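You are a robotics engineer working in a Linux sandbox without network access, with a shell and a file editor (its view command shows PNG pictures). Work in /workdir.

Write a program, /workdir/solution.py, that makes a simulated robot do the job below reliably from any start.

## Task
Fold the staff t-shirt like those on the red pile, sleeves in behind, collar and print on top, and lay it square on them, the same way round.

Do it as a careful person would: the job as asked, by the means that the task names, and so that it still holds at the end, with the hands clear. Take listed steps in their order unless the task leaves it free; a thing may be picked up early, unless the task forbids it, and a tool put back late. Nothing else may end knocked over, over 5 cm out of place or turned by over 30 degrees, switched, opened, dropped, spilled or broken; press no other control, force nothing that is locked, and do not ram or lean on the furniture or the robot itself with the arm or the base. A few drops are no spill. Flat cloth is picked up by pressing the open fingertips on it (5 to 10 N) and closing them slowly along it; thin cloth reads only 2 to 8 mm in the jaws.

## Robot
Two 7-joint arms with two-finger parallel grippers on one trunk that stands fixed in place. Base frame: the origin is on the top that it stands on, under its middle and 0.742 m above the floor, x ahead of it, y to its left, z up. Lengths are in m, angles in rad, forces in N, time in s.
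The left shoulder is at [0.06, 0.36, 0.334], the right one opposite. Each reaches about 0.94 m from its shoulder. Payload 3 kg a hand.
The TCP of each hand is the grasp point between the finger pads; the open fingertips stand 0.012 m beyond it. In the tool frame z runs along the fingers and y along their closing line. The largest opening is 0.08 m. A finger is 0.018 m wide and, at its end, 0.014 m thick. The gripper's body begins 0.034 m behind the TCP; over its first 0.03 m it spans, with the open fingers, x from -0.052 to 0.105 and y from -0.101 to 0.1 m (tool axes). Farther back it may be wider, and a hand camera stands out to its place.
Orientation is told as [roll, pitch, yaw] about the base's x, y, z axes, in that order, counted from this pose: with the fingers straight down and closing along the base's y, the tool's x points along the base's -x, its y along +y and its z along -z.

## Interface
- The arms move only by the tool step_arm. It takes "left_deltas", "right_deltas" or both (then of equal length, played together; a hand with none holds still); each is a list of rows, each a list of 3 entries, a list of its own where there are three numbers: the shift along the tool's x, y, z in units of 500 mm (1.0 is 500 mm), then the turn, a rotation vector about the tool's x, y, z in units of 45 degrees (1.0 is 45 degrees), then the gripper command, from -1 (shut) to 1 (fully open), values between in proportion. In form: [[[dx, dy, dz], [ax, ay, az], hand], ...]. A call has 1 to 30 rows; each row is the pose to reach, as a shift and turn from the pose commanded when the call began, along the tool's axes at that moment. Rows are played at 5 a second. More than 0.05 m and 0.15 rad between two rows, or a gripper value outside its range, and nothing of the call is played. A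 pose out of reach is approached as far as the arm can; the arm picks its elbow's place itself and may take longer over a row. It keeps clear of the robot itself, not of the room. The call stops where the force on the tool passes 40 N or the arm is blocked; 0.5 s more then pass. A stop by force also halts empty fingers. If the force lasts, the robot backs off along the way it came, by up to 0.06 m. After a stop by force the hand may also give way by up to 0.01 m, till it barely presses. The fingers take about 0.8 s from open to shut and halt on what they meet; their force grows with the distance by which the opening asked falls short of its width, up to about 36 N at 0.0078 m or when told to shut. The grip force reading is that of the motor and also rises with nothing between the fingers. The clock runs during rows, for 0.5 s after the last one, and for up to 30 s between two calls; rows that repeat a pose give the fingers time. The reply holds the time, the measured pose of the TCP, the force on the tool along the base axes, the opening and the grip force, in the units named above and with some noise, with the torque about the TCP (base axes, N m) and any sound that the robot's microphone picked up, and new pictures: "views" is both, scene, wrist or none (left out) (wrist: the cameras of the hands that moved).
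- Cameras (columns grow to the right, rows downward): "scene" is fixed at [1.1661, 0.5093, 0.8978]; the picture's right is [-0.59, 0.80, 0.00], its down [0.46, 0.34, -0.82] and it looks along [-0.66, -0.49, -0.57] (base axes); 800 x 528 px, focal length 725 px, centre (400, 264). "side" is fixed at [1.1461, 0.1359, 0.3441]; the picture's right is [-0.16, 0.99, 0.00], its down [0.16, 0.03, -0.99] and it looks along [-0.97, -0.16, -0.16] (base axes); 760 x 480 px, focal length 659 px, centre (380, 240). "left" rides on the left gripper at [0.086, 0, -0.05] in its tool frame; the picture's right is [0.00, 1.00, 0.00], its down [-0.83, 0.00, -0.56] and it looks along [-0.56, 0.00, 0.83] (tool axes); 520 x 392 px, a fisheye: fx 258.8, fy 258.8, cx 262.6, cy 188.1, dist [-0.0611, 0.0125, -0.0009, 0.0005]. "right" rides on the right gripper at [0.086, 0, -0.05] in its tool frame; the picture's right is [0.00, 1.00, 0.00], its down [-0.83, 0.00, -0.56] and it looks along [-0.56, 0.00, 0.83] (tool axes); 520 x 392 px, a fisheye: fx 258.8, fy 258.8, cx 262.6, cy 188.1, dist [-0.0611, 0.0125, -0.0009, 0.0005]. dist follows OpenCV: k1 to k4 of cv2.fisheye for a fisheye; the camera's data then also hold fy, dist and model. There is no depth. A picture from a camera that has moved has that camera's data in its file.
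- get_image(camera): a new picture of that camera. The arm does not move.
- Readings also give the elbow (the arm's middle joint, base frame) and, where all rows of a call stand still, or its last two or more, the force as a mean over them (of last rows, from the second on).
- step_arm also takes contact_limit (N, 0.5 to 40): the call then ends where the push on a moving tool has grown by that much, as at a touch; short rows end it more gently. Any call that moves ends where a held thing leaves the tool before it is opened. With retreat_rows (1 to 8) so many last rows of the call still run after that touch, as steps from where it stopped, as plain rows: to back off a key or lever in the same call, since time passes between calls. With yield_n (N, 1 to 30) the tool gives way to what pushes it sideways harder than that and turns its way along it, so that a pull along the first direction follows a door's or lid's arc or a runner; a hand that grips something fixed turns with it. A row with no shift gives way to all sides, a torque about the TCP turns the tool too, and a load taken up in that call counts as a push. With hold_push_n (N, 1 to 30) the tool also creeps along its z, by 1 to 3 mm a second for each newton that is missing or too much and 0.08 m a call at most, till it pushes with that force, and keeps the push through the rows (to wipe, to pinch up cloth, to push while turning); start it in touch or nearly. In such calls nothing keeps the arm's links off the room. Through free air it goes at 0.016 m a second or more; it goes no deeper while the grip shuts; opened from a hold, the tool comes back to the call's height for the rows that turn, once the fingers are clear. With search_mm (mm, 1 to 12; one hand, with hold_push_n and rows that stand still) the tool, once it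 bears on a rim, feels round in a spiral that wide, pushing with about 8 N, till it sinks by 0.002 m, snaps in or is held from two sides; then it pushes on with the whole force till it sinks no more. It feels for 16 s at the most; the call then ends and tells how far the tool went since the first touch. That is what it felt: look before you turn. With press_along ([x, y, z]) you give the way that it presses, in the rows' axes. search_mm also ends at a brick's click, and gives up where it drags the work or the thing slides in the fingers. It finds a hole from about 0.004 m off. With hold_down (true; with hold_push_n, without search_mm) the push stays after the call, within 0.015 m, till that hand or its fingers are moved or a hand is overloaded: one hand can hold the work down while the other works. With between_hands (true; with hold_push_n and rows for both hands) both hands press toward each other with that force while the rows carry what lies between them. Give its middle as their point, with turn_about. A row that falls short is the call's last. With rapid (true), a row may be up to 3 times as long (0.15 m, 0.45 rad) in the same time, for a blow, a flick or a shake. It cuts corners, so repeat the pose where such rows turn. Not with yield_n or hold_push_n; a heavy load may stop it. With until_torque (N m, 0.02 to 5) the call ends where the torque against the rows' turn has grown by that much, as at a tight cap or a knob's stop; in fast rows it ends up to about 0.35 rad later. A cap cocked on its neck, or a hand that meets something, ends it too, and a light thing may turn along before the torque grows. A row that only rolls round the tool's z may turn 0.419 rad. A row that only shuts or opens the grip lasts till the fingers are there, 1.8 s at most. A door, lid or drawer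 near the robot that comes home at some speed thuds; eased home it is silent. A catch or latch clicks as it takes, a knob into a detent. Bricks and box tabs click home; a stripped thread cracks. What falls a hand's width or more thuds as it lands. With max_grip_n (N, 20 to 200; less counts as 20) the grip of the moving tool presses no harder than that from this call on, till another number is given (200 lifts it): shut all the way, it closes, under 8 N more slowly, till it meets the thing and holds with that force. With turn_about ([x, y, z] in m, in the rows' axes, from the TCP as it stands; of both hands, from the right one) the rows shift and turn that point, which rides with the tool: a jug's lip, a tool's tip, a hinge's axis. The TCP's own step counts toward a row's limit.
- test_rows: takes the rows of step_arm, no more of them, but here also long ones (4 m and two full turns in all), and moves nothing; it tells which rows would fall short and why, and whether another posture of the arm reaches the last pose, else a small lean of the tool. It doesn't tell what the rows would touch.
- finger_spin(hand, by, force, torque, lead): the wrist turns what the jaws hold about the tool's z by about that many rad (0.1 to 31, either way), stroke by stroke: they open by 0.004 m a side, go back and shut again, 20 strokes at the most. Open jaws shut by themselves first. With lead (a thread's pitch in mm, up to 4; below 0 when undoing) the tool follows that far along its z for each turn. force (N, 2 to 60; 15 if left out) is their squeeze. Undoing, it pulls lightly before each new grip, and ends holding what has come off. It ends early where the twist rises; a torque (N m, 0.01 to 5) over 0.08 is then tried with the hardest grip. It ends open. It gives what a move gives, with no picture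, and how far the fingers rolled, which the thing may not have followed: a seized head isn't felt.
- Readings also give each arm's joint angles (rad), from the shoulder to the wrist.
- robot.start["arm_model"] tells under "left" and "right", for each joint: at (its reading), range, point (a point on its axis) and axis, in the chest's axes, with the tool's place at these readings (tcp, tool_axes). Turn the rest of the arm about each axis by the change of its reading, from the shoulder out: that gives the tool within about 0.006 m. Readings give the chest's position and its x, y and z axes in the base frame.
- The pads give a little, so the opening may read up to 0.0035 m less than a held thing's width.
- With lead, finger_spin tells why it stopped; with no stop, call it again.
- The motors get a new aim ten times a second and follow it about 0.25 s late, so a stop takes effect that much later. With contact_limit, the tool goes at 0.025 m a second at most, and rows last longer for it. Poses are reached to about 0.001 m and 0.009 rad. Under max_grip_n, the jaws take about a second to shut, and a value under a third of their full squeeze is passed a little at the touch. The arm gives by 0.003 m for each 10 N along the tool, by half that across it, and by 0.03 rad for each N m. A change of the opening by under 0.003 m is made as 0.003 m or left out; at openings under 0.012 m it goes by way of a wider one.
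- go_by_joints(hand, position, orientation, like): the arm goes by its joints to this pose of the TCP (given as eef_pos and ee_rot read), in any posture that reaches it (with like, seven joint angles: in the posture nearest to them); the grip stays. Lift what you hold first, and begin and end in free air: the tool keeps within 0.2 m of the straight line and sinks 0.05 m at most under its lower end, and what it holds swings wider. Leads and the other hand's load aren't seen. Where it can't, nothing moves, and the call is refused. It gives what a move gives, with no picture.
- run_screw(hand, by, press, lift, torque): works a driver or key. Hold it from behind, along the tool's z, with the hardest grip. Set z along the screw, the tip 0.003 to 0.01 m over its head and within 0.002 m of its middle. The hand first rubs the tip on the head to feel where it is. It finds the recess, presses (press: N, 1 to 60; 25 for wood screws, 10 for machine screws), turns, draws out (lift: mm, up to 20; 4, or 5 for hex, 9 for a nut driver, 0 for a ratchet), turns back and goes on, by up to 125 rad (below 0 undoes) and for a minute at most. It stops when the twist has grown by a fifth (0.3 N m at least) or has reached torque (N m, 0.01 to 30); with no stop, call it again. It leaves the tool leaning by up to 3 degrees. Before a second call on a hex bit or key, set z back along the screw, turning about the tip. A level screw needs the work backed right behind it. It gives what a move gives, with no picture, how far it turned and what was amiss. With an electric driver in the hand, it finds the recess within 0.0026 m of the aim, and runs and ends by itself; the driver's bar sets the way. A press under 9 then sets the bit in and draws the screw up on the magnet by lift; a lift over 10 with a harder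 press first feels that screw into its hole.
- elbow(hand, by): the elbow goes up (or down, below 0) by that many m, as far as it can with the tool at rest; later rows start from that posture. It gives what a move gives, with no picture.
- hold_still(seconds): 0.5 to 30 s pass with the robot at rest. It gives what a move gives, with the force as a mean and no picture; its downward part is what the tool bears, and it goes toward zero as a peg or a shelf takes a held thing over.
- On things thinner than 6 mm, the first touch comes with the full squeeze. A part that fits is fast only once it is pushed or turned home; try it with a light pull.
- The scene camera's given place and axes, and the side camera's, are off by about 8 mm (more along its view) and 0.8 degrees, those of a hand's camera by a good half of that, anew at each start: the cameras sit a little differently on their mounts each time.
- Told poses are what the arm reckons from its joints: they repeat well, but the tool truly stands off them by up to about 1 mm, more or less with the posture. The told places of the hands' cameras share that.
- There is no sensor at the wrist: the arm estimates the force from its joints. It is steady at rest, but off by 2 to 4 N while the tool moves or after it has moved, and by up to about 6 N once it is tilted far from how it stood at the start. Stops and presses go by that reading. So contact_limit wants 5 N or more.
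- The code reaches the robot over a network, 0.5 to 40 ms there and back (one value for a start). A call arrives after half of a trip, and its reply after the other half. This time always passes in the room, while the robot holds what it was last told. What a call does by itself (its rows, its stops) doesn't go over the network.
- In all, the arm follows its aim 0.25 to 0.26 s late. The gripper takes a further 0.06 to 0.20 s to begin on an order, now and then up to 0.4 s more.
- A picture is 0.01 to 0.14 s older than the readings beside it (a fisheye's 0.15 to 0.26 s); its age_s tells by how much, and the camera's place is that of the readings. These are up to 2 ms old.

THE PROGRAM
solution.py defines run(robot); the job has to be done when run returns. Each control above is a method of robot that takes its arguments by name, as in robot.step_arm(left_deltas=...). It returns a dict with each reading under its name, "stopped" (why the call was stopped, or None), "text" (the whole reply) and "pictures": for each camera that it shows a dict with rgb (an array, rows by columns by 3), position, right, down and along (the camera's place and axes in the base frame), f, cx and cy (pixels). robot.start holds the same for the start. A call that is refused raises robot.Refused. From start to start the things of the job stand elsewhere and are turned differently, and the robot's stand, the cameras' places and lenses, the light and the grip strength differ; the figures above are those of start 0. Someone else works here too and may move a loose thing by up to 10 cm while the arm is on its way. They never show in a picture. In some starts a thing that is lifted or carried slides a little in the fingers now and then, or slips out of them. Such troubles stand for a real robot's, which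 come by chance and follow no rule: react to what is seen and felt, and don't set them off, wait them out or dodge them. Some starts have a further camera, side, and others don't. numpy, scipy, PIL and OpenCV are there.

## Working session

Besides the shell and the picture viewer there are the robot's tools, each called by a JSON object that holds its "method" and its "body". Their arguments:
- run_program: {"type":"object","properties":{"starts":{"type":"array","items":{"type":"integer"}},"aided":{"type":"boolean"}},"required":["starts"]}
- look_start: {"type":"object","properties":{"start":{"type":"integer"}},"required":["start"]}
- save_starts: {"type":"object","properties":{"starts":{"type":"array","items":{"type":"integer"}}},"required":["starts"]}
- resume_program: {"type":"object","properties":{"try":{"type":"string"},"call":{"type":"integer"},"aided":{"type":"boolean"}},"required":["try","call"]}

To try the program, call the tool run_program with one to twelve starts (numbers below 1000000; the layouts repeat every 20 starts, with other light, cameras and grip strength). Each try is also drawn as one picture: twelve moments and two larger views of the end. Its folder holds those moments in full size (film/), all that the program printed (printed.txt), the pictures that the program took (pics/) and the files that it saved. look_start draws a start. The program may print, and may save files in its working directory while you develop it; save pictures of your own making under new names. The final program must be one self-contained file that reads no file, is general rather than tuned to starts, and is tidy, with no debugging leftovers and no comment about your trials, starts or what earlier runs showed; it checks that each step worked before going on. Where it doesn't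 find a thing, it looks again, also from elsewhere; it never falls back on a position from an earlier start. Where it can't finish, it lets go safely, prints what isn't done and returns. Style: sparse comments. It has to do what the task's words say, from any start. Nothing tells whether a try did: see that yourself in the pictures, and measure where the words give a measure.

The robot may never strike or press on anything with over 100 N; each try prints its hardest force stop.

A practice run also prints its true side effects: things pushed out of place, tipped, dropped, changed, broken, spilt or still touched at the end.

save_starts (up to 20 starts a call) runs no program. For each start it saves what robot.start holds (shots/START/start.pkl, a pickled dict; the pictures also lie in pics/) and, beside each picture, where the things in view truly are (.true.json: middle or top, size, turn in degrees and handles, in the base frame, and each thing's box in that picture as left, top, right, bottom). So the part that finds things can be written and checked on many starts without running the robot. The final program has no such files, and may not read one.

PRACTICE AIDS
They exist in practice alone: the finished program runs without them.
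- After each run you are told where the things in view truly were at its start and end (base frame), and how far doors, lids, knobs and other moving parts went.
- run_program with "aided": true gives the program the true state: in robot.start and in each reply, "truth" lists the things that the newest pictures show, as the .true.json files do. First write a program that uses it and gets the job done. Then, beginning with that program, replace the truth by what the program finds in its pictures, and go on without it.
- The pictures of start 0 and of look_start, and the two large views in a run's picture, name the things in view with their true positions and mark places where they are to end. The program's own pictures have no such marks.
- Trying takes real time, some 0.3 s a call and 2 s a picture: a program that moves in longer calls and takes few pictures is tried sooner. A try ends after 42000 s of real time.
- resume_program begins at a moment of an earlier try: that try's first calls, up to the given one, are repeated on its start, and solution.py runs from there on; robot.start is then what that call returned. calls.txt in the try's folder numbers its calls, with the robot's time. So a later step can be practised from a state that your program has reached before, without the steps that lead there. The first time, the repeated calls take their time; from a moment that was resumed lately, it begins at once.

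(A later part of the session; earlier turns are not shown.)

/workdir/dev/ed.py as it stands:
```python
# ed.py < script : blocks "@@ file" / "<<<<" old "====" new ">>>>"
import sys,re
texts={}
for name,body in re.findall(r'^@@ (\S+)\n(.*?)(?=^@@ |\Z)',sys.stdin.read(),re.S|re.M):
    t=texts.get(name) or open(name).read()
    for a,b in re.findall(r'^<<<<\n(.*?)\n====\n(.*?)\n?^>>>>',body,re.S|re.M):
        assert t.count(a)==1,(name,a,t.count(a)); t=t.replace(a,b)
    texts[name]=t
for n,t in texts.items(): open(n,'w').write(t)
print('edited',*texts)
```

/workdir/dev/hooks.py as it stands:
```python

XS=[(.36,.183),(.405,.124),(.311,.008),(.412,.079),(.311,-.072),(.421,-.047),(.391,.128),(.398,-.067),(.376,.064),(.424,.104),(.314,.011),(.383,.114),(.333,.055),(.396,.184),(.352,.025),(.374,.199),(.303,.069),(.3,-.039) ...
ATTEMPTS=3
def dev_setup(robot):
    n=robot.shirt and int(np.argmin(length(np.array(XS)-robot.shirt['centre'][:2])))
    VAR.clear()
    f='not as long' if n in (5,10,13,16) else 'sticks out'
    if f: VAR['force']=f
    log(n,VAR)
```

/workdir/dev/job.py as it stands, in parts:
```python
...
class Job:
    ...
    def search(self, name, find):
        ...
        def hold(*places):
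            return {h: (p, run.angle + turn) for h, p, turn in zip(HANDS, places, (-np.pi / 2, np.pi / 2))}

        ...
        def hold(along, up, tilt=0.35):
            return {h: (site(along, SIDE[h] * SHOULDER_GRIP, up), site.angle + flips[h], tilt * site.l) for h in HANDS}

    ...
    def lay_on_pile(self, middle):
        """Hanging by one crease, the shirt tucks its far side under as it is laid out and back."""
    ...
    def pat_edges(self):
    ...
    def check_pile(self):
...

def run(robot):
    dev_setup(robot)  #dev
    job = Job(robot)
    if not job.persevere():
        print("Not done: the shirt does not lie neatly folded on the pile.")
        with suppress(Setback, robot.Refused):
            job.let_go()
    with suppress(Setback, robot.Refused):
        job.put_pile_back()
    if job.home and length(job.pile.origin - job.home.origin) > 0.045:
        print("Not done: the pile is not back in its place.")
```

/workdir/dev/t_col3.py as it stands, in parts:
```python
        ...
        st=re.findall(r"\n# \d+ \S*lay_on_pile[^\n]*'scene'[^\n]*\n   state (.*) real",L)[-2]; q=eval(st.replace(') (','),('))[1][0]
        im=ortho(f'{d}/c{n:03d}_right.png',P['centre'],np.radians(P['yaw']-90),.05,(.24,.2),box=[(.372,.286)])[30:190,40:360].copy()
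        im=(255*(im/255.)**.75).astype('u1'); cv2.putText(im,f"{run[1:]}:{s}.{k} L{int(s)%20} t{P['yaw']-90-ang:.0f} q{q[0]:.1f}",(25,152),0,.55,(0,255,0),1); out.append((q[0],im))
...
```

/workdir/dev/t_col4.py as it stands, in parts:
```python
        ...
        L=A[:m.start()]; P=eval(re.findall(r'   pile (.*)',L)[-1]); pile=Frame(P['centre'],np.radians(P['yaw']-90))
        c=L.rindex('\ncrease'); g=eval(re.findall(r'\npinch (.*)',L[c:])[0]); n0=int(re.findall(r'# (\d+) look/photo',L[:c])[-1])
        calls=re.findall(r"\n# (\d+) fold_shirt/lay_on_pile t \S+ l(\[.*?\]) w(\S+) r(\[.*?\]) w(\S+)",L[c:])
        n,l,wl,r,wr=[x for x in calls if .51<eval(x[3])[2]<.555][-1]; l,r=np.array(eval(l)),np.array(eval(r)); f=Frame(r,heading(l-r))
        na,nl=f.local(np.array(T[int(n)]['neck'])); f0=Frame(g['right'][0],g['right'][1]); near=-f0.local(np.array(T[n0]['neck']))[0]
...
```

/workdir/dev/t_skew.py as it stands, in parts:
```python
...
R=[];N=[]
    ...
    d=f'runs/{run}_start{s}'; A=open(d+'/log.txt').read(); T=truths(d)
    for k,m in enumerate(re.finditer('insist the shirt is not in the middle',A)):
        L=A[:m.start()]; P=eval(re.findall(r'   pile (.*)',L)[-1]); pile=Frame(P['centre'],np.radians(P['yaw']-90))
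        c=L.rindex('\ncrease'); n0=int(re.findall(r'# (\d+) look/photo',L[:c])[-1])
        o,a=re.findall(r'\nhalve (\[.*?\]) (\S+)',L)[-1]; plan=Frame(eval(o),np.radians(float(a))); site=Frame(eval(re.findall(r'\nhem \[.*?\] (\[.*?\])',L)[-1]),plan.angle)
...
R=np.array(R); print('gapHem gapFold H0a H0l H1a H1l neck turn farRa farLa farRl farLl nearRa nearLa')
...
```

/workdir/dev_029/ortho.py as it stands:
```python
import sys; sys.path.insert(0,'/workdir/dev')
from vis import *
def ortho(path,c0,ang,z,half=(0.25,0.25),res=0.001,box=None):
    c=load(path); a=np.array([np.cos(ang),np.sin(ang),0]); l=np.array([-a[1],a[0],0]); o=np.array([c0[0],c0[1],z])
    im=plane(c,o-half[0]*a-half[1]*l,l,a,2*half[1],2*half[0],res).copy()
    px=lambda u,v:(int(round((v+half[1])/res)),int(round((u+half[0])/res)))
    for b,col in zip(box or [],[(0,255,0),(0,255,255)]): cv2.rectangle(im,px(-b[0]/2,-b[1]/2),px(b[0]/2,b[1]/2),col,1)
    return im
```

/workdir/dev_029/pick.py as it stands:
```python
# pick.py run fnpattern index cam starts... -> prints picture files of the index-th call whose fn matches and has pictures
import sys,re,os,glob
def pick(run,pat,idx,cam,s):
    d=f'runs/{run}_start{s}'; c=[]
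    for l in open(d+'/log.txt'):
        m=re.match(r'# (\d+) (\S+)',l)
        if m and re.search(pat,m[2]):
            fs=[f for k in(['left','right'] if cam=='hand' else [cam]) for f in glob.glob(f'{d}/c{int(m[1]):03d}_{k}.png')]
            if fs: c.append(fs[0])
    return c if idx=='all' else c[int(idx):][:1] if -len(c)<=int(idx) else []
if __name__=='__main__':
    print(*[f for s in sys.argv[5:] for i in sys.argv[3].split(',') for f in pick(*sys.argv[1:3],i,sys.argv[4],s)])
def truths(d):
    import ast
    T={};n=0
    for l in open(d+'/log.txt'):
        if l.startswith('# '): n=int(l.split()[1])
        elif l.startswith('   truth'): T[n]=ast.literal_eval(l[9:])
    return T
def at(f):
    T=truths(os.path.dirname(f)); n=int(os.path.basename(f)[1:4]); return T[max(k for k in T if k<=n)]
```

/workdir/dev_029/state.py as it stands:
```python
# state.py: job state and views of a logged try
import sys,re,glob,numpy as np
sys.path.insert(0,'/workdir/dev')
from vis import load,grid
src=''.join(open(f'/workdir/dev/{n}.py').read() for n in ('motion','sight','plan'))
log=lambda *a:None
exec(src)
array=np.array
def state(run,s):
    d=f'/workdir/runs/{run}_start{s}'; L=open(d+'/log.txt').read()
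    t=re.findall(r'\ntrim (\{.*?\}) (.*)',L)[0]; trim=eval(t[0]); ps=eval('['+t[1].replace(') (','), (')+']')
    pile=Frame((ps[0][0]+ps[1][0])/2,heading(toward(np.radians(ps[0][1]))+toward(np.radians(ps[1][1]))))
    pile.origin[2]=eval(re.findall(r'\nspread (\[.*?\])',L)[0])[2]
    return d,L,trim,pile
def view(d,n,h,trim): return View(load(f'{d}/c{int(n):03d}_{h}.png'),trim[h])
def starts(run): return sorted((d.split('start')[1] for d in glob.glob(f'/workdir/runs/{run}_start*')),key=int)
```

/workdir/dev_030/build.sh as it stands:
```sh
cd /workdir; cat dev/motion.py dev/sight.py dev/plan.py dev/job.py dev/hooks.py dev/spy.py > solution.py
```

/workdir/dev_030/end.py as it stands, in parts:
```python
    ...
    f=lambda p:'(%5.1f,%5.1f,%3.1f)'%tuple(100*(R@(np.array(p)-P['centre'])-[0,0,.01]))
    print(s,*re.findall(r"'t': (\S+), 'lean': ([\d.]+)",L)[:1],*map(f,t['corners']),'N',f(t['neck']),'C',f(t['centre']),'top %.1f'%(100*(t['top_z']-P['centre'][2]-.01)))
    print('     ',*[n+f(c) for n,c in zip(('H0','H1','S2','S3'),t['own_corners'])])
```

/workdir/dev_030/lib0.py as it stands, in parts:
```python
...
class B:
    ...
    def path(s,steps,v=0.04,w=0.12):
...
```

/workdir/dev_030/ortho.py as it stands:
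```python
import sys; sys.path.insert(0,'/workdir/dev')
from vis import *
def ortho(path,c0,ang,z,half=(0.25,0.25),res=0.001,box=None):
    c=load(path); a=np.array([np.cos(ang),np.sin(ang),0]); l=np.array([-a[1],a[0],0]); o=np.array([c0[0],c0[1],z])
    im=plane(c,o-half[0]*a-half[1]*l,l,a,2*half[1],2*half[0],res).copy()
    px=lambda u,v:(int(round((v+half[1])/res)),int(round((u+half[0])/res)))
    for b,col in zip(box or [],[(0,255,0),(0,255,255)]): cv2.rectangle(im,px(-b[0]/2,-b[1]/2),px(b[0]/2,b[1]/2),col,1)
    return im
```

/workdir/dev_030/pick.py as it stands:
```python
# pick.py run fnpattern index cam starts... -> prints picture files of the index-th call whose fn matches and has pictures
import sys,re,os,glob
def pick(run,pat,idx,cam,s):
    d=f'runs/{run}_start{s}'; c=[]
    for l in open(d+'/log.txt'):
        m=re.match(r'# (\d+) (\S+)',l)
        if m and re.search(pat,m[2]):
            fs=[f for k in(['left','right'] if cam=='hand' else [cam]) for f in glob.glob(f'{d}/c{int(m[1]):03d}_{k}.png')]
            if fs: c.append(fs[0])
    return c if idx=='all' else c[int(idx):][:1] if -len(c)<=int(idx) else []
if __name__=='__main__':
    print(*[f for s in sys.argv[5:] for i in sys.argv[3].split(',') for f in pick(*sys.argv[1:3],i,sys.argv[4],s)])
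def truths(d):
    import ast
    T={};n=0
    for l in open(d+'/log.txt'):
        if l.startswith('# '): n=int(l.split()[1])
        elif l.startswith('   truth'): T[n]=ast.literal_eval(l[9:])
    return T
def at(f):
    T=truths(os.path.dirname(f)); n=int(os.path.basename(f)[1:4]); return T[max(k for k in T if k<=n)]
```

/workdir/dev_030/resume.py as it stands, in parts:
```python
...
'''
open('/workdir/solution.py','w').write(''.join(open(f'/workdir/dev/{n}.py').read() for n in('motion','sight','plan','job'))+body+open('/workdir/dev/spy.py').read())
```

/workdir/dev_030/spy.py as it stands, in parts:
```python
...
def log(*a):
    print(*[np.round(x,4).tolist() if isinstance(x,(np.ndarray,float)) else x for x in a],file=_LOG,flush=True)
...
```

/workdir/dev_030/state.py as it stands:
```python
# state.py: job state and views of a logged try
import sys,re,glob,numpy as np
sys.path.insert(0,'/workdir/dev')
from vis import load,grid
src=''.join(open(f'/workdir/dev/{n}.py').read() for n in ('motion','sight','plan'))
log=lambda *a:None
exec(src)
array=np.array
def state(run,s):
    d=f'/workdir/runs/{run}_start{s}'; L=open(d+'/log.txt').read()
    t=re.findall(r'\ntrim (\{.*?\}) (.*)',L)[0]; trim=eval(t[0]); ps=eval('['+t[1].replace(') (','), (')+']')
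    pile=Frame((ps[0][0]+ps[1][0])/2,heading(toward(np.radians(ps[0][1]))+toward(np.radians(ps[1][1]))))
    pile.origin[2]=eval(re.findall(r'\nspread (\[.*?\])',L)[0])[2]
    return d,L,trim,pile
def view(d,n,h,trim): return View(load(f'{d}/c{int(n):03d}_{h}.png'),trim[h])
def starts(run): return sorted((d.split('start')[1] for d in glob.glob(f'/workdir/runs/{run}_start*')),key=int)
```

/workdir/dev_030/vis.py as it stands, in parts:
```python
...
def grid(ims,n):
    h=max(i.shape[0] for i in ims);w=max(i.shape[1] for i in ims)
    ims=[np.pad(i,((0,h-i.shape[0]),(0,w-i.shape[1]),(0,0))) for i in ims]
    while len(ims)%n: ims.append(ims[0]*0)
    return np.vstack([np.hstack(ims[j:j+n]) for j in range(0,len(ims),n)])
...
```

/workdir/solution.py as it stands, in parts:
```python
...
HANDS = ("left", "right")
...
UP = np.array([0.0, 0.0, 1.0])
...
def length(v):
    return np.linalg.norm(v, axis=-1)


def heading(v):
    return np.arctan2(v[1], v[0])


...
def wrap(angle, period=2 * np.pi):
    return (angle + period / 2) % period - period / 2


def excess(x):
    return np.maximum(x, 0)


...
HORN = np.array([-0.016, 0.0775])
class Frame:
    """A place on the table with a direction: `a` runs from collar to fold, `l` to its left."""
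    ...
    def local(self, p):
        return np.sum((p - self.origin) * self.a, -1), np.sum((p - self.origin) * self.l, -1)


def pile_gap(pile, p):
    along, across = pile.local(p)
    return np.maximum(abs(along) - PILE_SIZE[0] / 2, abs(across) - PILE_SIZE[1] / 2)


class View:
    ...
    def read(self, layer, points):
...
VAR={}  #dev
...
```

```bash
cd /workdir && cat >> dev/t_skew.py <<'E'
names='farRa farLa farRl farLl nearRa nearLa'.split()
for i,n in enumerate(names):
    p=np.polyfit(R[:,7],R[:,8+i],1); print(n,p,'sd',R[:,8+i].std().round(2),'->',(R[:,8+i]-np.polyval(p,R[:,7])).std().round(2))
print([(N[i],round(R[i,7],1),round(R[i,8],1),round(R[i,12],1)) for i in np.argsort(R[:,7])].__repr__().replace('np.float64','').replace('(','').replace(')',''))
E
python3 dev/t_skew.py 030 036 037 | tail -7; python3 dev/fin.py 036 half 147 158 303 326 333 142
```

```text
farRa [-0.43 17.65] sd 1.16 -> 0.77
farLa [-0.06 18.29] sd 0.56 -> 0.55
farRl [ -0.09 -12.36] sd 1.24 -> 1.22
farLl [-0.05 12.64] sd 0.54 -> 0.53
nearRa [ -0.27 -15.69] sd 0.98 -> 0.81
nearLa [  0.04 -14.92] sd 0.69 -> 0.68
['37:169.1', -3.5, 20.3, -16.7, '37:172.0', -3.3, 19.7, -14.7, '30:158.0', -2.1, 19.3, -14.6, '36:142.0', -1.7, 18.3, -14.8, '37:172.1', -1.6, 19.1, -14.8, '36:361.0', -1.2, 18.3, -14.5, '30:157.0', -1.1, 17.5, -15.5, '36:314.0', -1.0, 18.3, -15.4, '37:179.0', -0.9, 17.9, -16.3, '37:179.1', -0.9, 16.9, -16.4, '36:148.0', -0.7, 18.7, -14.7, '36:303.0', -0.6, 15.5, -15.5, '36:340.0', -0.6, 17.7, -15.2, '30:144.0', -0.6, 17.7, -15.7, '37:169.0', -0.5, 17.7, -16.9, '36:144.1', -0.5, 17.7, -15.6, '30:147.0', -0.3, 18.4, -15.2, '30:145.0', 0.7, 17.2, -15.4, '37:177.0', 0.7, 17.1, -16.6, '30:149.0', 0.9, 18.4, -17.2, '36:326.0', 1.0, 16.2, -15.7, '30:148.0', 1.1, 16.9, -15.3, '36:144.0',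 1.2, 16.7, -15.7, '36:340.1', 1.3, 17.0, -15.4, '30:141.0', 1.4, 18.1, -15.0, '36:158.0', 1.5, 16.1, -14.9, '30:141.1', 1.5, 17.9, -14.6, '30:152.0', 1.5, 17.1, -16.1, '36:147.0', 1.7, 15.2, -16.1, '36:155.0', 1.8, 17.7, -16.5, '37:174.0', 2.0, 16.5, -16.5, '30:155.0', 2.2, 16.2, -17.7, '37:171.0', 2.4, 16.8, -15.8, '37:171.1', 2.7, 16.0, -16.8, '36:361.1', 2.7, 17.1, -17.8, '37:166.0', 2.8, 16.9, -15.1, '36:333.0', 3.7, 16.0, -17.3, '36:155.1', 7.4, 15.5, -18.4]
```

View /workdir/v/a.jpg

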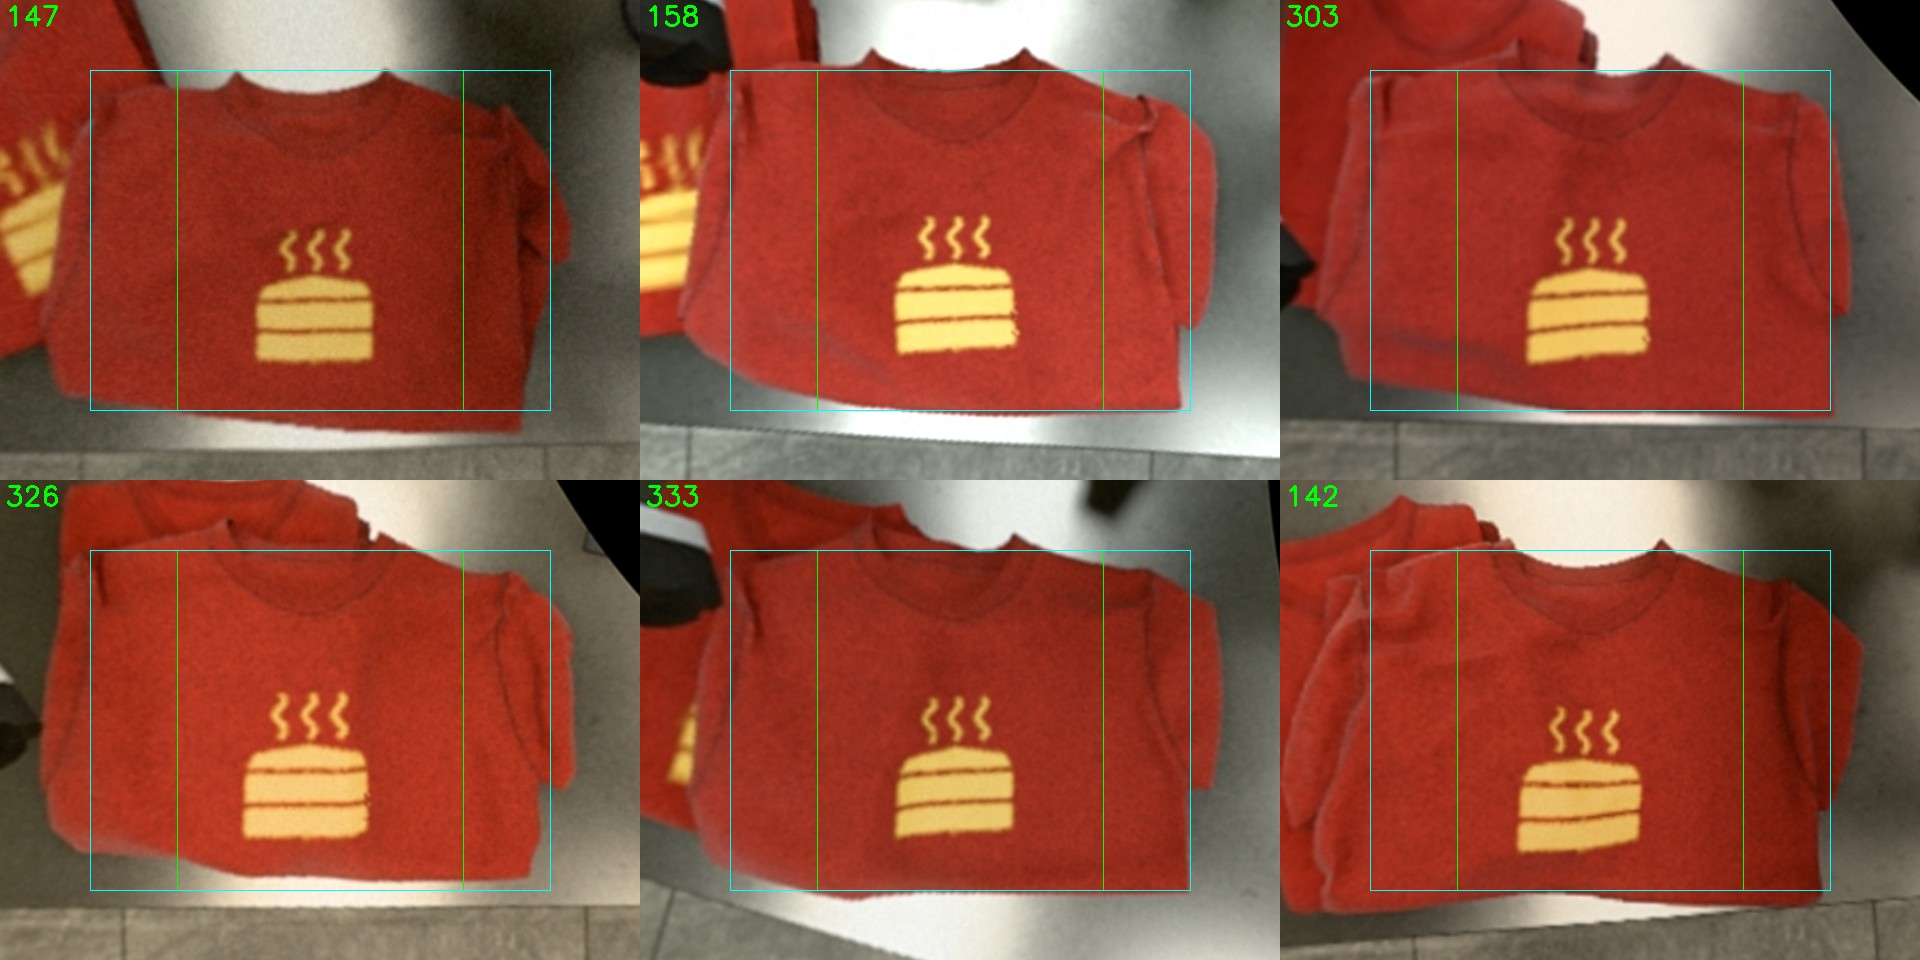

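```bash
cd /workdir && python3 dev/ed.py <<'E'
@@ dev/job.py
<<<<
        angle = heading(middle - horn) + np.arcsin(HORN[1] / length(middle - horn))
        shirt = self.folded = Frame(Frame(horn, angle)(*-HORN, self.table), angle)
====
        # A slant between collar and print is more shear than turn.
        slant = wrap(heading(middle - horn) + np.arcsin(HORN[1] / length(middle - horn)) - site.angle)
        angle = site.angle + 0.3 * slant - 0.01
        neck = Frame(Frame(horn, angle)(*-HORN, self.table), angle)
        shirt = self.folded = Frame(neck(0, neck.local(middle)[1] / 2), angle)
>>>>
<<<<
(0.029, 0.027, 0.027, 0.032)
====
(0.031, 0.03, 0.035, 0.034)
>>>>
<<<<
    def pinch_fold(self):
        """Hung by the right end of its fold, a folded shirt has the left sleeve's corner lowest."""
====
    def pinch_folded(self):
        """Hung by both layers on the right near its fold, a folded shirt has the left sleeve's corner lowest."""
>>>>
<<<<
shirt(0.315, np.linspace(-0.105, -0.04, 14))
====
shirt(0.22, np.linspace(-0.09, -0.04, 11)) if pile_gap(self.pile, shirt(0.2, 0.06)) > -0.03 else shirt(0.315, [-0.105])
>>>>
<<<<
        spot = spots[excess(0.07 - pile_gap(self.pile, spots)).round(3).argmin()]
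====
        gap = pile_gap(self.pile, spots)
        spot = spots[excess(0.07 - np.maximum(gap, -2.5 * gap)).argmin()]
>>>>
<<<<
self.pinch_fold() if
====
self.pinch_folded() if
>>>>
<<<<
the right end of its fold lies on the left.
====
its right side lies on the left.
>>>>
<<<<
 + 0.15 * (h == "right") for h in HANDS}
====
 + VAR.get('lean',0.15) * (h == "right") for h in HANDS}
>>>>
<<<<
f.angle + np.pi * (h == "left"), lean[h]
====
f.angle + np.pi * (h == "left") + VAR.get('yaw',0) * (h == "right"), lean[h]
>>>>
<<<<
            return {h: (p, f.angle + np.pi
====
            far = far + VAR.get('rise',0) * UP
            return {h: (p, f.angle + np.pi
>>>>
E
cat > dev/res2.py <<'E'
import sys; sys.path.insert(0,'/workdir/dev')
from state import *
run,s,var=sys.argv[1:4]; d,L,trim,pile=state(run,s)
m=re.search(r'\ncrease (\[.*?\]) \S+ \[.*?\] (\S+)',L); g=eval(re.findall(r'\npinch (.*)',L[m.start():])[0])
sl=re.findall(r'\nslid \[.*?\] (\[.*?\])',L[:m.start()])
if sl: x=eval(sl[-1]); pile=Frame(pile(x[0],x[1]),pile.angle+np.radians(x[2]))
body=f'''
def run(robot):
    VAR.update({var}); job=Job(robot); log('VAR',{s},VAR)
    job.trim={{h:np.array(v) for h,v in { {h:v.tolist() for h,v in trim.items()} }.items()}}
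    job.pile=Frame({pile.origin.tolist()},{pile.angle}); job.table=job.pile.origin[2]; job.folded=Frame({m[1]},{heading(np.subtract(g['left'][0],g['right'][0]))})
    job.lay_on_pile({float(m[2])/2-.006}); job.pat_edges()
    with suppress(Setback): job.check_pile()
'''
src=''.join(open(f'/workdir/dev/{n}.py').read() for n in('motion','sight','plan','job'))
open('/workdir/solution.py','w').write(src+body+open('/workdir/dev/spy.py').read())
print('call',int(re.findall(r'\n# (\d+) fold_shirt/lay_on_pile',L)[0])-1)
E
python3 dev/res2.py 036 148 "{}"; python3 dev/res2.py 037 171 "{'lean':.33}"; sed -n 52,56p runs/037_start171/calls.txt | cut -c1-160; sed -n 59,62p runs/036_start148/calls.txt | cut -c1-160; grep -E '^# (53|54) ' runs/037_start171/log.txt | cut -c1-100; grep -E '^# (60|61) ' runs/036_start148/log.txt | cut -c1-100
```

```text
edited dev/job.py
call 60
call 53
52 141.5 s step_arm
53 144.7 s step_arm
54 147.7 s step_arm
55 151.3 s step_arm
56 153.1 s step_arm
59 162.8 s step_arm
60 165.9 s step_arm
61 169.1 s step_arm
62 170.1 s step_arm
# 53 pinch/press_and_shut t 144.7 l[0.516, 0.169, 0.009] w0.007 ['scene', 'left']  
# 54 fold_shirt/lay_on_pile t 147.7 l[0.559, 0.04, 0.332] w0.0068 r[0.34, -0.029, 0.331] w0.007 ['sc
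# 60 pinch/press_and_shut t 162.8 l[0.494, 0.173, 0.01] w0.007 ['scene', 'left']  
# 61 fold_shirt/lay_on_pile t 165.9 l[0.541, 0.046, 0.327] w0.007 r[0.31, -0.036, 0.326] w0.0062 ['s
```

{"method": "resume_program", "body": {"try": "runs/037_start171", "call": 53, "aided": true}}

```text
start 171: the program ran to its end; ended at 213 s after 35 calls; force stops 0; side effects: none; picture: runs/038_start171/film.png
truly, at the start (base frame, m): staff t-shirt middle [0.383, 0.114, 0.034], its own corners (two of the hem, then the upper outer ends) [[0.414, 0.025, -0.005], [0.362, 0.12, -0.008], [0.525, 0.066, 0.002], [0.341, 0.033, -0.008]], the middle of its top edge [0.389, 0.229, -0.005], 12% lying open; folded staff t-shirt middle [0.383, -0.163, 0.02], turned 105.0 degrees; folded staff t-shirt middle [0.387, -0.156, 0.0], turned 102.0 degrees
truly, at the end (base frame, m): staff t-shirt middle [0.401, -0.162, 0.041], its own corners (two of the hem, then the upper outer ends) [[0.28, -0.205, 0.038], [0.288, -0.159, 0.043], [0.362, -0.219, 0.04], [0.32, -0.132, 0.031]], the middle of its top edge [0.243, -0.194, 0.031], 28% lying open; folded staff t-shirt middle [0.383, -0.163, 0.02], turned 105.0 degrees; folded staff t-shirt middle [0.387, -0.155, 0.0], turned 102.0 degrees
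```

```bash
cd /workdir && python3 dev/res2.py 037 171 "{'yaw':.25}"
```

```text
call 53
```

{"method": "resume_program", "body": {"try": "runs/037_start171", "call": 53, "aided": true}}

```text
start 171: the program ran to its end; ended at 213 s after 35 calls; force stops 0; side effects: none; picture: runs/039_start171/film.png
truly, at the start (base frame, m): staff t-shirt middle [0.383, 0.114, 0.034], its own corners (two of the hem, then the upper outer ends) [[0.414, 0.025, -0.005], [0.362, 0.12, -0.008], [0.525, 0.066, 0.002], [0.341, 0.033, -0.008]], the middle of its top edge [0.389, 0.229, -0.005], 12% lying open; folded staff t-shirt middle [0.383, -0.163, 0.02], turned 105.0 degrees; folded staff t-shirt middle [0.387, -0.156, 0.0], turned 102.0 degrees
truly, at the end (base frame, m): staff t-shirt middle [0.403, -0.162, 0.04], its own corners (two of the hem, then the upper outer ends) [[0.287, -0.207, 0.033], [0.287, -0.159, 0.043], [0.361, -0.218, 0.039], [0.333, -0.137, 0.031]], the middle of its top edge [0.223, -0.196, 0.032], 30% lying open; folded staff t-shirt middle [0.383, -0.163, 0.02], turned 105.0 degrees; folded staff t-shirt middle [0.387, -0.155, 0.0], turned 102.0 degrees
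```

```bash
cd /workdir && python3 dev/res2.py 036 148 "{'yaw':.25}"
```

```text
call 60
```

{"method": "resume_program", "body": {"try": "runs/036_start148", "call": 60, "aided": true}}

```text
start 148: the program ran to its end; ended at 234 s after 35 calls; force stops 0; side effects: none; picture: runs/040_start148/film.png
truly, at the start (base frame, m): staff t-shirt middle [0.376, 0.064, 0.034], its own corners (two of the hem, then the upper outer ends) [[0.398, -0.028, -0.005], [0.356, 0.072, -0.008], [0.512, 0.002, 0.002], [0.327, -0.013, -0.008]], the middle of its top edge [0.393, 0.177, -0.005], 12% lying open; folded staff t-shirt middle [0.399, -0.299, 0.02], turned 89.0 degrees; folded staff t-shirt middle [0.404, -0.293, 0.0], turned 87.0 degrees
truly, at the end (base frame, m): staff t-shirt middle [0.42, -0.303, 0.041], its own corners (two of the hem, then the upper outer ends) [[0.321, -0.307, 0.031], [0.3, -0.244, 0.043], [0.347, -0.342, 0.039], [0.381, -0.255, 0.031]], the middle of its top edge [0.236, -0.304, 0.032], 30% lying open; folded staff t-shirt middle [0.399, -0.299, 0.02], turned 89.0 degrees; folded staff t-shirt middle [0.404, -0.293, 0.0], turned 87.0 degrees
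```

```bash
cd /workdir && python3 dev/res2.py 036 361 "{'yaw':.25}"
```

```text
call 60
```

{"method": "resume_program", "body": {"try": "runs/036_start361", "call": 60, "aided": true}}

```text
start 361: the program ran to its end; ended at 226 s after 34 calls; force stops 0; side effects: staff pile was pushed out of place; picture: runs/041_start361/film.png
truly, at the start (base frame, m): staff t-shirt middle [0.412, -0.075, 0.034], its own corners (two of the hem, then the upper outer ends) [[0.4, 0.018, -0.005], [0.432, -0.086, -0.008], [0.283, 0.0, 0.002], [0.469, -0.004, -0.008]], the middle of its top edge [0.384, -0.187, -0.005], 12% lying open; folded staff t-shirt middle [0.356, -0.392, 0.02], turned 82.0 degrees; folded staff t-shirt middle [0.362, -0.387, 0.0], turned 79.0 degrees
truly, at the end (base frame, m): staff t-shirt middle [0.381, -0.333, 0.041], its own corners (two of the hem, then the upper outer ends) [[0.289, -0.343, 0.031], [0.252, -0.3, 0.039], [0.299, -0.389, 0.039], [0.328, -0.296, 0.038]], the middle of its top edge [0.197, -0.334, 0.031], 29% lying open; folded staff t-shirt middle [0.361, -0.333, 0.02], turned 94.0 degrees; folded staff t-shirt middle [0.367, -0.331, 0.0], turned 90.0 degrees
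```

```bash
cd /workdir && cat > dev/cmp.py <<'E'
# cmp.py run:start ... : final top views + true corners
import sys; sys.path.insert(0,'dev')
from state import *
from ortho import ortho
from pick import truths
out=[]
for a in sys.argv[1:]:
    run,s=a.split(':'); d=f'runs/{run}_start{s}'; A=open(d+'/log.txt').read(); T=truths(d)
    L=A[:A.index('insist the shirt is not in the middle')]; P=eval(re.findall(r'   pile (.*)',L)[-1]); n=int(re.findall(r'# (\d+) look/photo',L)[-1])
    pile=Frame(P['centre'],np.radians(P['yaw']-90)); t=T[n]; v=''.join(re.findall(r'VAR \d+ (.*)',L))
    print(a,v,np.round(100*np.array(pile.local(np.array(t['corners']+[t['neck']]))).T,1).tolist(),'top %.1f'%(100*(t['top_z']-P['centre'][2]-.01)))
    im=ortho(f'{d}/c{n:03d}_right.png',P['centre'],pile.angle,.05,(.24,.2),box=[(.372,.286)])[30:450,30:370].copy()
    im=(255*(im/255.)**.8).astype('u1'); cv2.putText(im,a+v,(5,15),0,.5,(0,255,0),1); out.append(im)
cv2.imwrite('v/a.jpg',grid(out,4 if len(out)<9 else 6)[...,::-1],[1,88])
E
python3 dev/cmp.py 037:171 038:171 039:171 036:148 040:148 036:361 041:361
```

```text
037:171  [[-15.1, 13.8], [-15.8, -13.6], [16.8, -13.8], [18.5, 13.1], [-12.7, 0.8]] top 4.0
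038:171 {'lean': 0.33} [[-14.3, 14.1], [-16.3, -13.6], [16.5, -14.2], [18.1, 13.1], [-14.3, 0.6]] top 4.0
039:171 {'yaw': 0.25} [[-15.9, 13.0], [-15.6, -14.5], [17.2, -14.1], [18.4, 13.5], [-16.3, 1.0]] top 3.3
036:148  [[-14.7, -12.9], [18.7, -10.7], [18.6, 12.1], [-15.3, 13.9], [-15.2, 0.4]] top 4.1
040:148 {'yaw': 0.25} [[-14.4, -15.1], [19.2, -11.1], [17.5, 12.5], [-16.4, 13.4], [-16.3, -0.8]] top 4.3
036:361  [[-14.2, 13.8], [-14.5, -14.1], [18.3, -12.4], [17.9, 12.6], [-15.4, 1.1]] top 4.5
041:361 {'yaw': 0.25} [[-14.4, 14.4], [-14.5, -14.6], [17.7, -12.3], [17.6, 12.9], [-16.4, 1.0]] top 4.7
```

View /workdir/v/a.jpg

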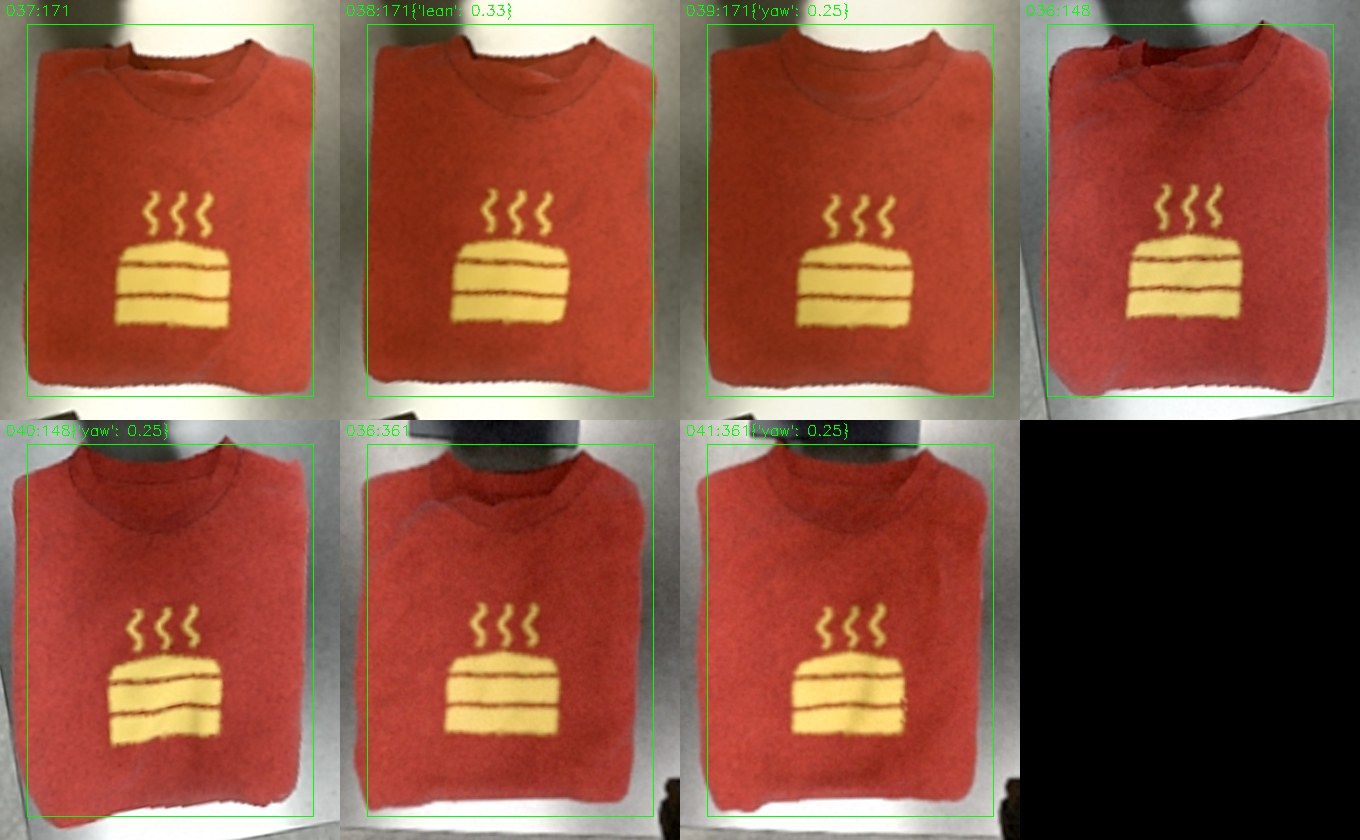

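```bash
cd /workdir && python3 dev/ed.py <<'E'
@@ dev/job.py
<<<<
VAR.get('lean',0.15) * (h == "right") for h in HANDS}
====
0.15 * (h == "right") for h in HANDS}
        # The right hand is turned a little so that the collar does not curl under.
        yaw = {"left": np.pi, "right": 0.22}
>>>>
<<<<
            far = far + VAR.get('rise',0) * UP
            return {h: (p, f.angle + np.pi * (h == "left") + VAR.get('yaw',0) * (h == "right"), lean[h]
====
            return {h: (p, f.angle + yaw[h], lean[h]
>>>>
<<<<
hold(0.105, 0.51, lead=0.05)
====
hold(0.11, 0.51, lead=0.07)
>>>>
<<<<
hold(-0.042, 0.373, lead=0.07), hold(-0.134, 0.279, lead=0.1)
====
hold(-0.037, 0.373, lead=0.09), hold(-0.128, 0.279, lead=0.125)
>>>>
@@ dev/hooks.py
<<<<
    f='not as long' if n in (5,10,13,16) else 'sticks out'
====
    f=None
>>>>
E
sh dev/build.sh; timeout 500 python3 dev/fake.py 5 2>&1 | cut -c1-220 | head -5
```

```text
edited dev/job.py dev/hooks.py
5 204 95 11.6
```

{"method": "run_program", "body": {"starts": [180,181,183,185,186,187,188,190,191,193,196,198], "aided": true}}

```text
start 180: the program ran to its end; ended at 220 s after 94 calls; force stops 0; side effects: none; picture: runs/042_start180/film.png
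truly, at the start (base frame, m): staff t-shirt middle [0.384, 0.086, 0.036], its own corners (two of the hem, then the upper outer ends) [[0.415, -0.004, -0.003], [0.363, 0.092, -0.006], [0.526, 0.038, 0.004], [0.343, 0.004, -0.007]], the middle of its top edge [0.389, 0.2, -0.003], 12% lying open; folded staff t-shirt middle [0.425, -0.239, 0.022], turned 107.0 degrees; folded staff t-shirt middle [0.428, -0.232, 0.002], turned 104.0 degrees
truly, at the end (base frame, m): staff t-shirt middle [0.445, -0.237, 0.043], its own corners (two of the hem, then the upper outer ends) [[0.348, -0.276, 0.033], [0.324, -0.228, 0.041], [0.414, -0.296, 0.053], [0.405, -0.221, 0.033]], the middle of its top edge [0.272, -0.283, 0.033], 29% lying open; folded staff t-shirt middle [0.425, -0.239, 0.022], turned 107.0 degrees; folded staff t-shirt middle [0.428, -0.232, 0.002], turned 104.0 degrees

start 181: the program ran to its end; ended at 227 s after 92 calls; force stops 0; side effects: none; picture: runs/042_start181/film.png
truly, at the start (base frame, m): staff t-shirt middle [0.405, 0.124, 0.044], its own corners (two of the hem, then the upper outer ends) [[0.392, 0.218, 0.005], [0.424, 0.114, 0.001], [0.276, 0.2, 0.011], [0.462, 0.196, 0.001]], the middle of its top edge [0.377, 0.013, 0.005], 12% lying open; folded staff t-shirt middle [0.348, -0.192, 0.029], turned 82.0 degrees; folded staff t-shirt middle [0.355, -0.187, 0.01], turned 79.0 degrees
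truly, at the end (base frame, m): staff t-shirt middle [0.371, -0.2, 0.05], its own corners (two of the hem, then the upper outer ends) [[0.254, -0.196, 0.044], [0.256, -0.137, 0.045], [0.286, -0.245, 0.054], [0.332, -0.137, 0.04]], the middle of its top edge [0.197, -0.166, 0.041], 29% lying open; folded staff t-shirt middle [0.348, -0.192, 0.029], turned 82.0 degrees; folded staff t-shirt middle [0.355, -0.187, 0.01], turned 79.0 degrees

start 183: the program ran to its end; ended at 211 s after 91 calls; force stops 0; side effects: none; picture: runs/042_start183/film.png
truly, at the start (base frame, m): staff t-shirt middle [0.396, 0.178, 0.041], its own corners (two of the hem, then the upper outer ends) [[0.373, 0.27, 0.002], [0.417, 0.17, -0.001], [0.259, 0.237, 0.009], [0.444, 0.256, -0.001]], the middle of its top edge [0.382, 0.064, 0.002], 12% lying open; folded staff t-shirt middle [0.344, -0.167, 0.027], turned 89.0 degrees; folded staff t-shirt middle [0.349, -0.161, 0.007], turned 86.0 degrees
truly, at the end (base frame, m): staff t-shirt middle [0.366, -0.171, 0.047], its own corners (two of the hem, then the upper outer ends) [[0.256, -0.162, 0.04], [0.238, -0.122, 0.041], [0.288, -0.223, 0.048], [0.322, -0.106, 0.038]], the middle of its top edge [0.189, -0.16, 0.038], 29% lying open; folded staff t-shirt middle [0.344, -0.167, 0.027], turned 89.0 degrees; folded staff t-shirt middle [0.349, -0.161, 0.007], turned 86.0 degrees

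start 185: the program ran to its end; ended at 259 s after 100 calls; force stops 0; side effects: none; picture: runs/042_start185/film.png
truly, at the start (base frame, m): staff t-shirt middle [0.421, -0.047, 0.036], its own corners (two of the hem, then the upper outer ends) [[0.351, 0.016, -0.003], [0.443, -0.042, -0.006], [0.274, -0.074, 0.004], [0.418, 0.045, -0.006]], the middle of its top edge [0.472, -0.149, -0.003], 12% lying open; folded staff t-shirt middle [0.56, -0.357, 0.022], turned 132.0 degrees; folded staff t-shirt middle [0.56, -0.349, 0.003], turned 130.0 degrees
truly, at the end (base frame, m): staff t-shirt middle [0.567, -0.342, 0.043], its own corners (two of the hem, then the upper outer ends) [[0.493, -0.403, 0.037], [0.445, -0.387, 0.047], [0.548, -0.425, 0.041], [0.471, -0.336, 0.033]], the middle of its top edge [0.417, -0.463, 0.034], 30% lying open

start 186: the program ran to its end; ended at 234 s after 93 calls; force stops 0; side effects: none; picture: runs/042_start186/film.png
truly, at the start (base frame, m): staff t-shirt middle [0.391, 0.128, 0.036], its own corners (two of the hem, then the upper outer ends) [[0.359, 0.216, -0.003], [0.413, 0.122, -0.006], [0.249, 0.172, 0.004], [0.431, 0.21, -0.007]], the middle of its top edge [0.389, 0.013, -0.003], 12% lying open; folded staff t-shirt middle [0.381, -0.168, 0.021], turned 103.0 degrees; folded staff t-shirt middle [0.385, -0.161, 0.002], turned 100.0 degrees
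truly, at the end (base frame, m): staff t-shirt middle [0.398, -0.163, 0.043], its own corners (two of the hem, then the upper outer ends) [[0.288, -0.19, 0.034], [0.277, -0.162, 0.037], [0.345, -0.234, 0.04], [0.334, -0.112, 0.032]], the middle of its top edge [0.219, -0.203, 0.033], 29% lying open; folded staff t-shirt middle [0.381, -0.168, 0.021], turned 103.0 degrees; folded staff t-shirt middle [0.385, -0.161, 0.002], turned 100.0 degrees

start 187: the program ran to its end; ended at 261 s after 104 calls; force stops 0; side effects: none; picture: runs/042_start187/film.png
truly, at the start (base frame, m): staff t-shirt middle [0.398, -0.067, 0.042], its own corners (two of the hem, then the upper outer ends) [[0.471, -0.126, 0.002], [0.377, -0.073, -0.001], [0.543, -0.032, 0.009], [0.406, -0.158, -0.001]], the middle of its top edge [0.341, 0.033, 0.003], 12% lying open; folded staff t-shirt middle [0.58, -0.358, 0.027], turned 154.0 degrees; folded staff t-shirt middle [0.577, -0.35, 0.008], turned 152.0 degrees
truly, at the end (base frame, m): staff t-shirt middle [0.577, -0.349, 0.049], its own corners (two of the hem, then the upper outer ends) [[0.54, -0.49, 0.039], [0.485, -0.455, 0.04], [0.585, -0.428, 0.056], [0.5, -0.37, 0.038]], the middle of its top edge [0.512, -0.51, 0.039], 28% lying open

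start 188: the program ran to its end; ended at 214 s after 92 calls; force stops 0; side effects: none; picture: runs/042_start188/film.png
truly, at the start (base frame, m): staff t-shirt middle [0.376, 0.064, 0.038], its own corners (two of the hem, then the upper outer ends) [[0.398, -0.028, -0.001], [0.356, 0.072, -0.004], [0.512, 0.002, 0.006], [0.327, -0.013, -0.004]], the middle of its top edge [0.393, 0.177, -0.001], 12% lying open; folded staff t-shirt middle [0.399, -0.299, 0.024], turned 89.0 degrees; folded staff t-shirt middle [0.404, -0.293, 0.004], turned 87.0 degrees
truly, at the end (base frame, m): staff t-shirt middle [0.403, -0.298, 0.045], its own corners (two of the hem, then the upper outer ends) [[0.29, -0.291, 0.035], [0.287, -0.244, 0.039], [0.338, -0.342, 0.049], [0.34, -0.261, 0.042]], the middle of its top edge [0.227, -0.283, 0.036], 29% lying open; folded staff t-shirt middle [0.399, -0.299, 0.024], turned 89.0 degrees; folded staff t-shirt middle [0.404, -0.293, 0.004], turned 87.0 degrees

start 190: the program ran to its end; ended at 265 s after 103 calls; force stops 0; side effects: none; picture: runs/042_start190/film.png
truly, at the start (base frame, m): staff t-shirt middle [0.314, 0.011, 0.034], its own corners (two of the hem, then the upper outer ends) [[0.237, 0.065, -0.005], [0.335, 0.018, -0.008], [0.172, -0.034, 0.002], [0.3, 0.101, -0.009]], the middle of its top edge [0.377, -0.085, -0.005], 12% lying open; folded staff t-shirt middle [0.54, -0.328, 0.02], turned 136.0 degrees; folded staff t-shirt middle [0.539, -0.32, 0.0], turned 134.0 degrees
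truly, at the end (base frame, m): staff t-shirt middle [0.545, -0.316, 0.041], its own corners (two of the hem, then the upper outer ends) [[0.456, -0.398, 0.031], [0.424, -0.379, 0.033], [0.544, -0.393, 0.039], [0.456, -0.308, 0.03]], the middle of its top edge [0.417, -0.443, 0.031], 28% lying open

start 191: the program ran to its end; ended at 217 s after 88 calls; force stops 0; side effects: none; picture: runs/042_start191/film.png
truly, at the start (base frame, m): staff t-shirt middle [0.383, 0.114, 0.037], its own corners (two of the hem, then the upper outer ends) [[0.414, 0.025, -0.002], [0.362, 0.12, -0.005], [0.525, 0.066, 0.005], [0.341, 0.033, -0.005]], the middle of its top edge [0.389, 0.229, -0.002], 12% lying open; folded staff t-shirt middle [0.383, -0.163, 0.023], turned 105.0 degrees; folded staff t-shirt middle [0.387, -0.156, 0.003], turned 102.0 degrees
truly, at the end (base frame, m): staff t-shirt middle [0.399, -0.159, 0.044], its own corners (two of the hem, then the upper outer ends) [[0.28, -0.213, 0.035], [0.274, -0.155, 0.04], [0.343, -0.231, 0.051], [0.322, -0.117, 0.036]], the middle of its top edge [0.229, -0.198, 0.034], 28% lying open; folded staff t-shirt middle [0.383, -0.163, 0.023], turned 105.0 degrees; folded staff t-shirt middle [0.387, -0.155, 0.003], turned 102.0 degrees

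start 193: the program ran to its end; ended at 217 s after 88 calls; force stops 0; side effects: none; picture: runs/042_start193/film.png
truly, at the start (base frame, m): staff t-shirt middle [0.41, 0.085, 0.038], its own corners (two of the hem, then the upper outer ends) [[0.388, 0.177, -0.001], [0.43, 0.077, -0.004], [0.274, 0.146, 0.006], [0.459, 0.162, -0.005]], the middle of its top edge [0.394, -0.028, -0.001], 12% lying open; folded staff t-shirt middle [0.373, -0.202, 0.024], turned 98.0 degrees; folded staff t-shirt middle [0.378, -0.196, 0.004], turned 95.0 degrees
truly, at the end (base frame, m): staff t-shirt middle [0.39, -0.199, 0.045], its own corners (two of the hem, then the upper outer ends) [[0.278, -0.21, 0.036], [0.266, -0.171, 0.04], [0.328, -0.261, 0.043], [0.315, -0.151, 0.035]], the middle of its top edge [0.217, -0.213, 0.036], 28% lying open; folded staff t-shirt middle [0.373, -0.202, 0.024], turned 98.0 degrees; folded staff t-shirt middle [0.378, -0.196, 0.004], turned 95.0 degrees

start 196: the program ran to its end; ended at 207 s after 107 calls; force stops 0; side effects: none; picture: runs/042_start196/film.png
truly, at the start (base frame, m): staff t-shirt middle [0.303, 0.069, 0.038], its own corners (two of the hem, then the upper outer ends) [[0.219, 0.112, -0.001], [0.322, 0.079, -0.004], [0.167, 0.006, 0.006], [0.277, 0.157, -0.005]], the middle of its top edge [0.378, -0.017, -0.001], 12% lying open; folded staff t-shirt middle [0.558, -0.231, 0.024], turned 157.0 degrees; folded staff t-shirt middle [0.555, -0.224, 0.004], turned 154.0 degrees
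truly, at the end (base frame, m): staff t-shirt middle [0.565, -0.209, 0.047], its own corners (two of the hem, then the upper outer ends) [[0.523, -0.309, 0.036], [0.467, -0.314, 0.049], [0.578, -0.297, 0.046], [0.485, -0.241, 0.035]], the middle of its top edge [0.495, -0.376, 0.035], 28% lying open; folded staff t-shirt middle [0.558, -0.231, 0.024], turned 157.0 degrees; folded staff t-shirt middle [0.555, -0.224, 0.004], turned 154.0 degrees
Attempt 1: a pose was out of reach.
Attempt 2: a pose was out of reach.
Attempt 3: a pose was out of reach.
Not done: the shirt does not lie neatly folded on the pile.

start 198: the program ran to its end; ended at 241 s after 99 calls; force stops 0; side effects: none; picture: runs/042_start198/film.png
truly, at the start (base frame, m): staff t-shirt middle [0.444, 0.007, 0.034], its own corners (two of the hem, then the upper outer ends) [[0.387, 0.083, -0.005], [0.466, 0.008, -0.008], [0.294, 0.009, 0.002], [0.459, 0.097, -0.009]], the middle of its top edge [0.474, -0.103, -0.005], 12% lying open; folded staff t-shirt middle [0.515, -0.31, 0.019], turned 128.0 degrees; folded staff t-shirt middle [0.516, -0.301, 0.0], turned 126.0 degrees
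truly, at the end (base frame, m): staff t-shirt middle [0.53, -0.3, 0.039], its own corners (two of the hem, then the upper outer ends) [[0.449, -0.392, 0.031], [0.404, -0.339, 0.035], [0.504, -0.393, 0.039], [0.459, -0.297, 0.03]], the middle of its top edge [0.378, -0.403, 0.031], 30% lying open
```

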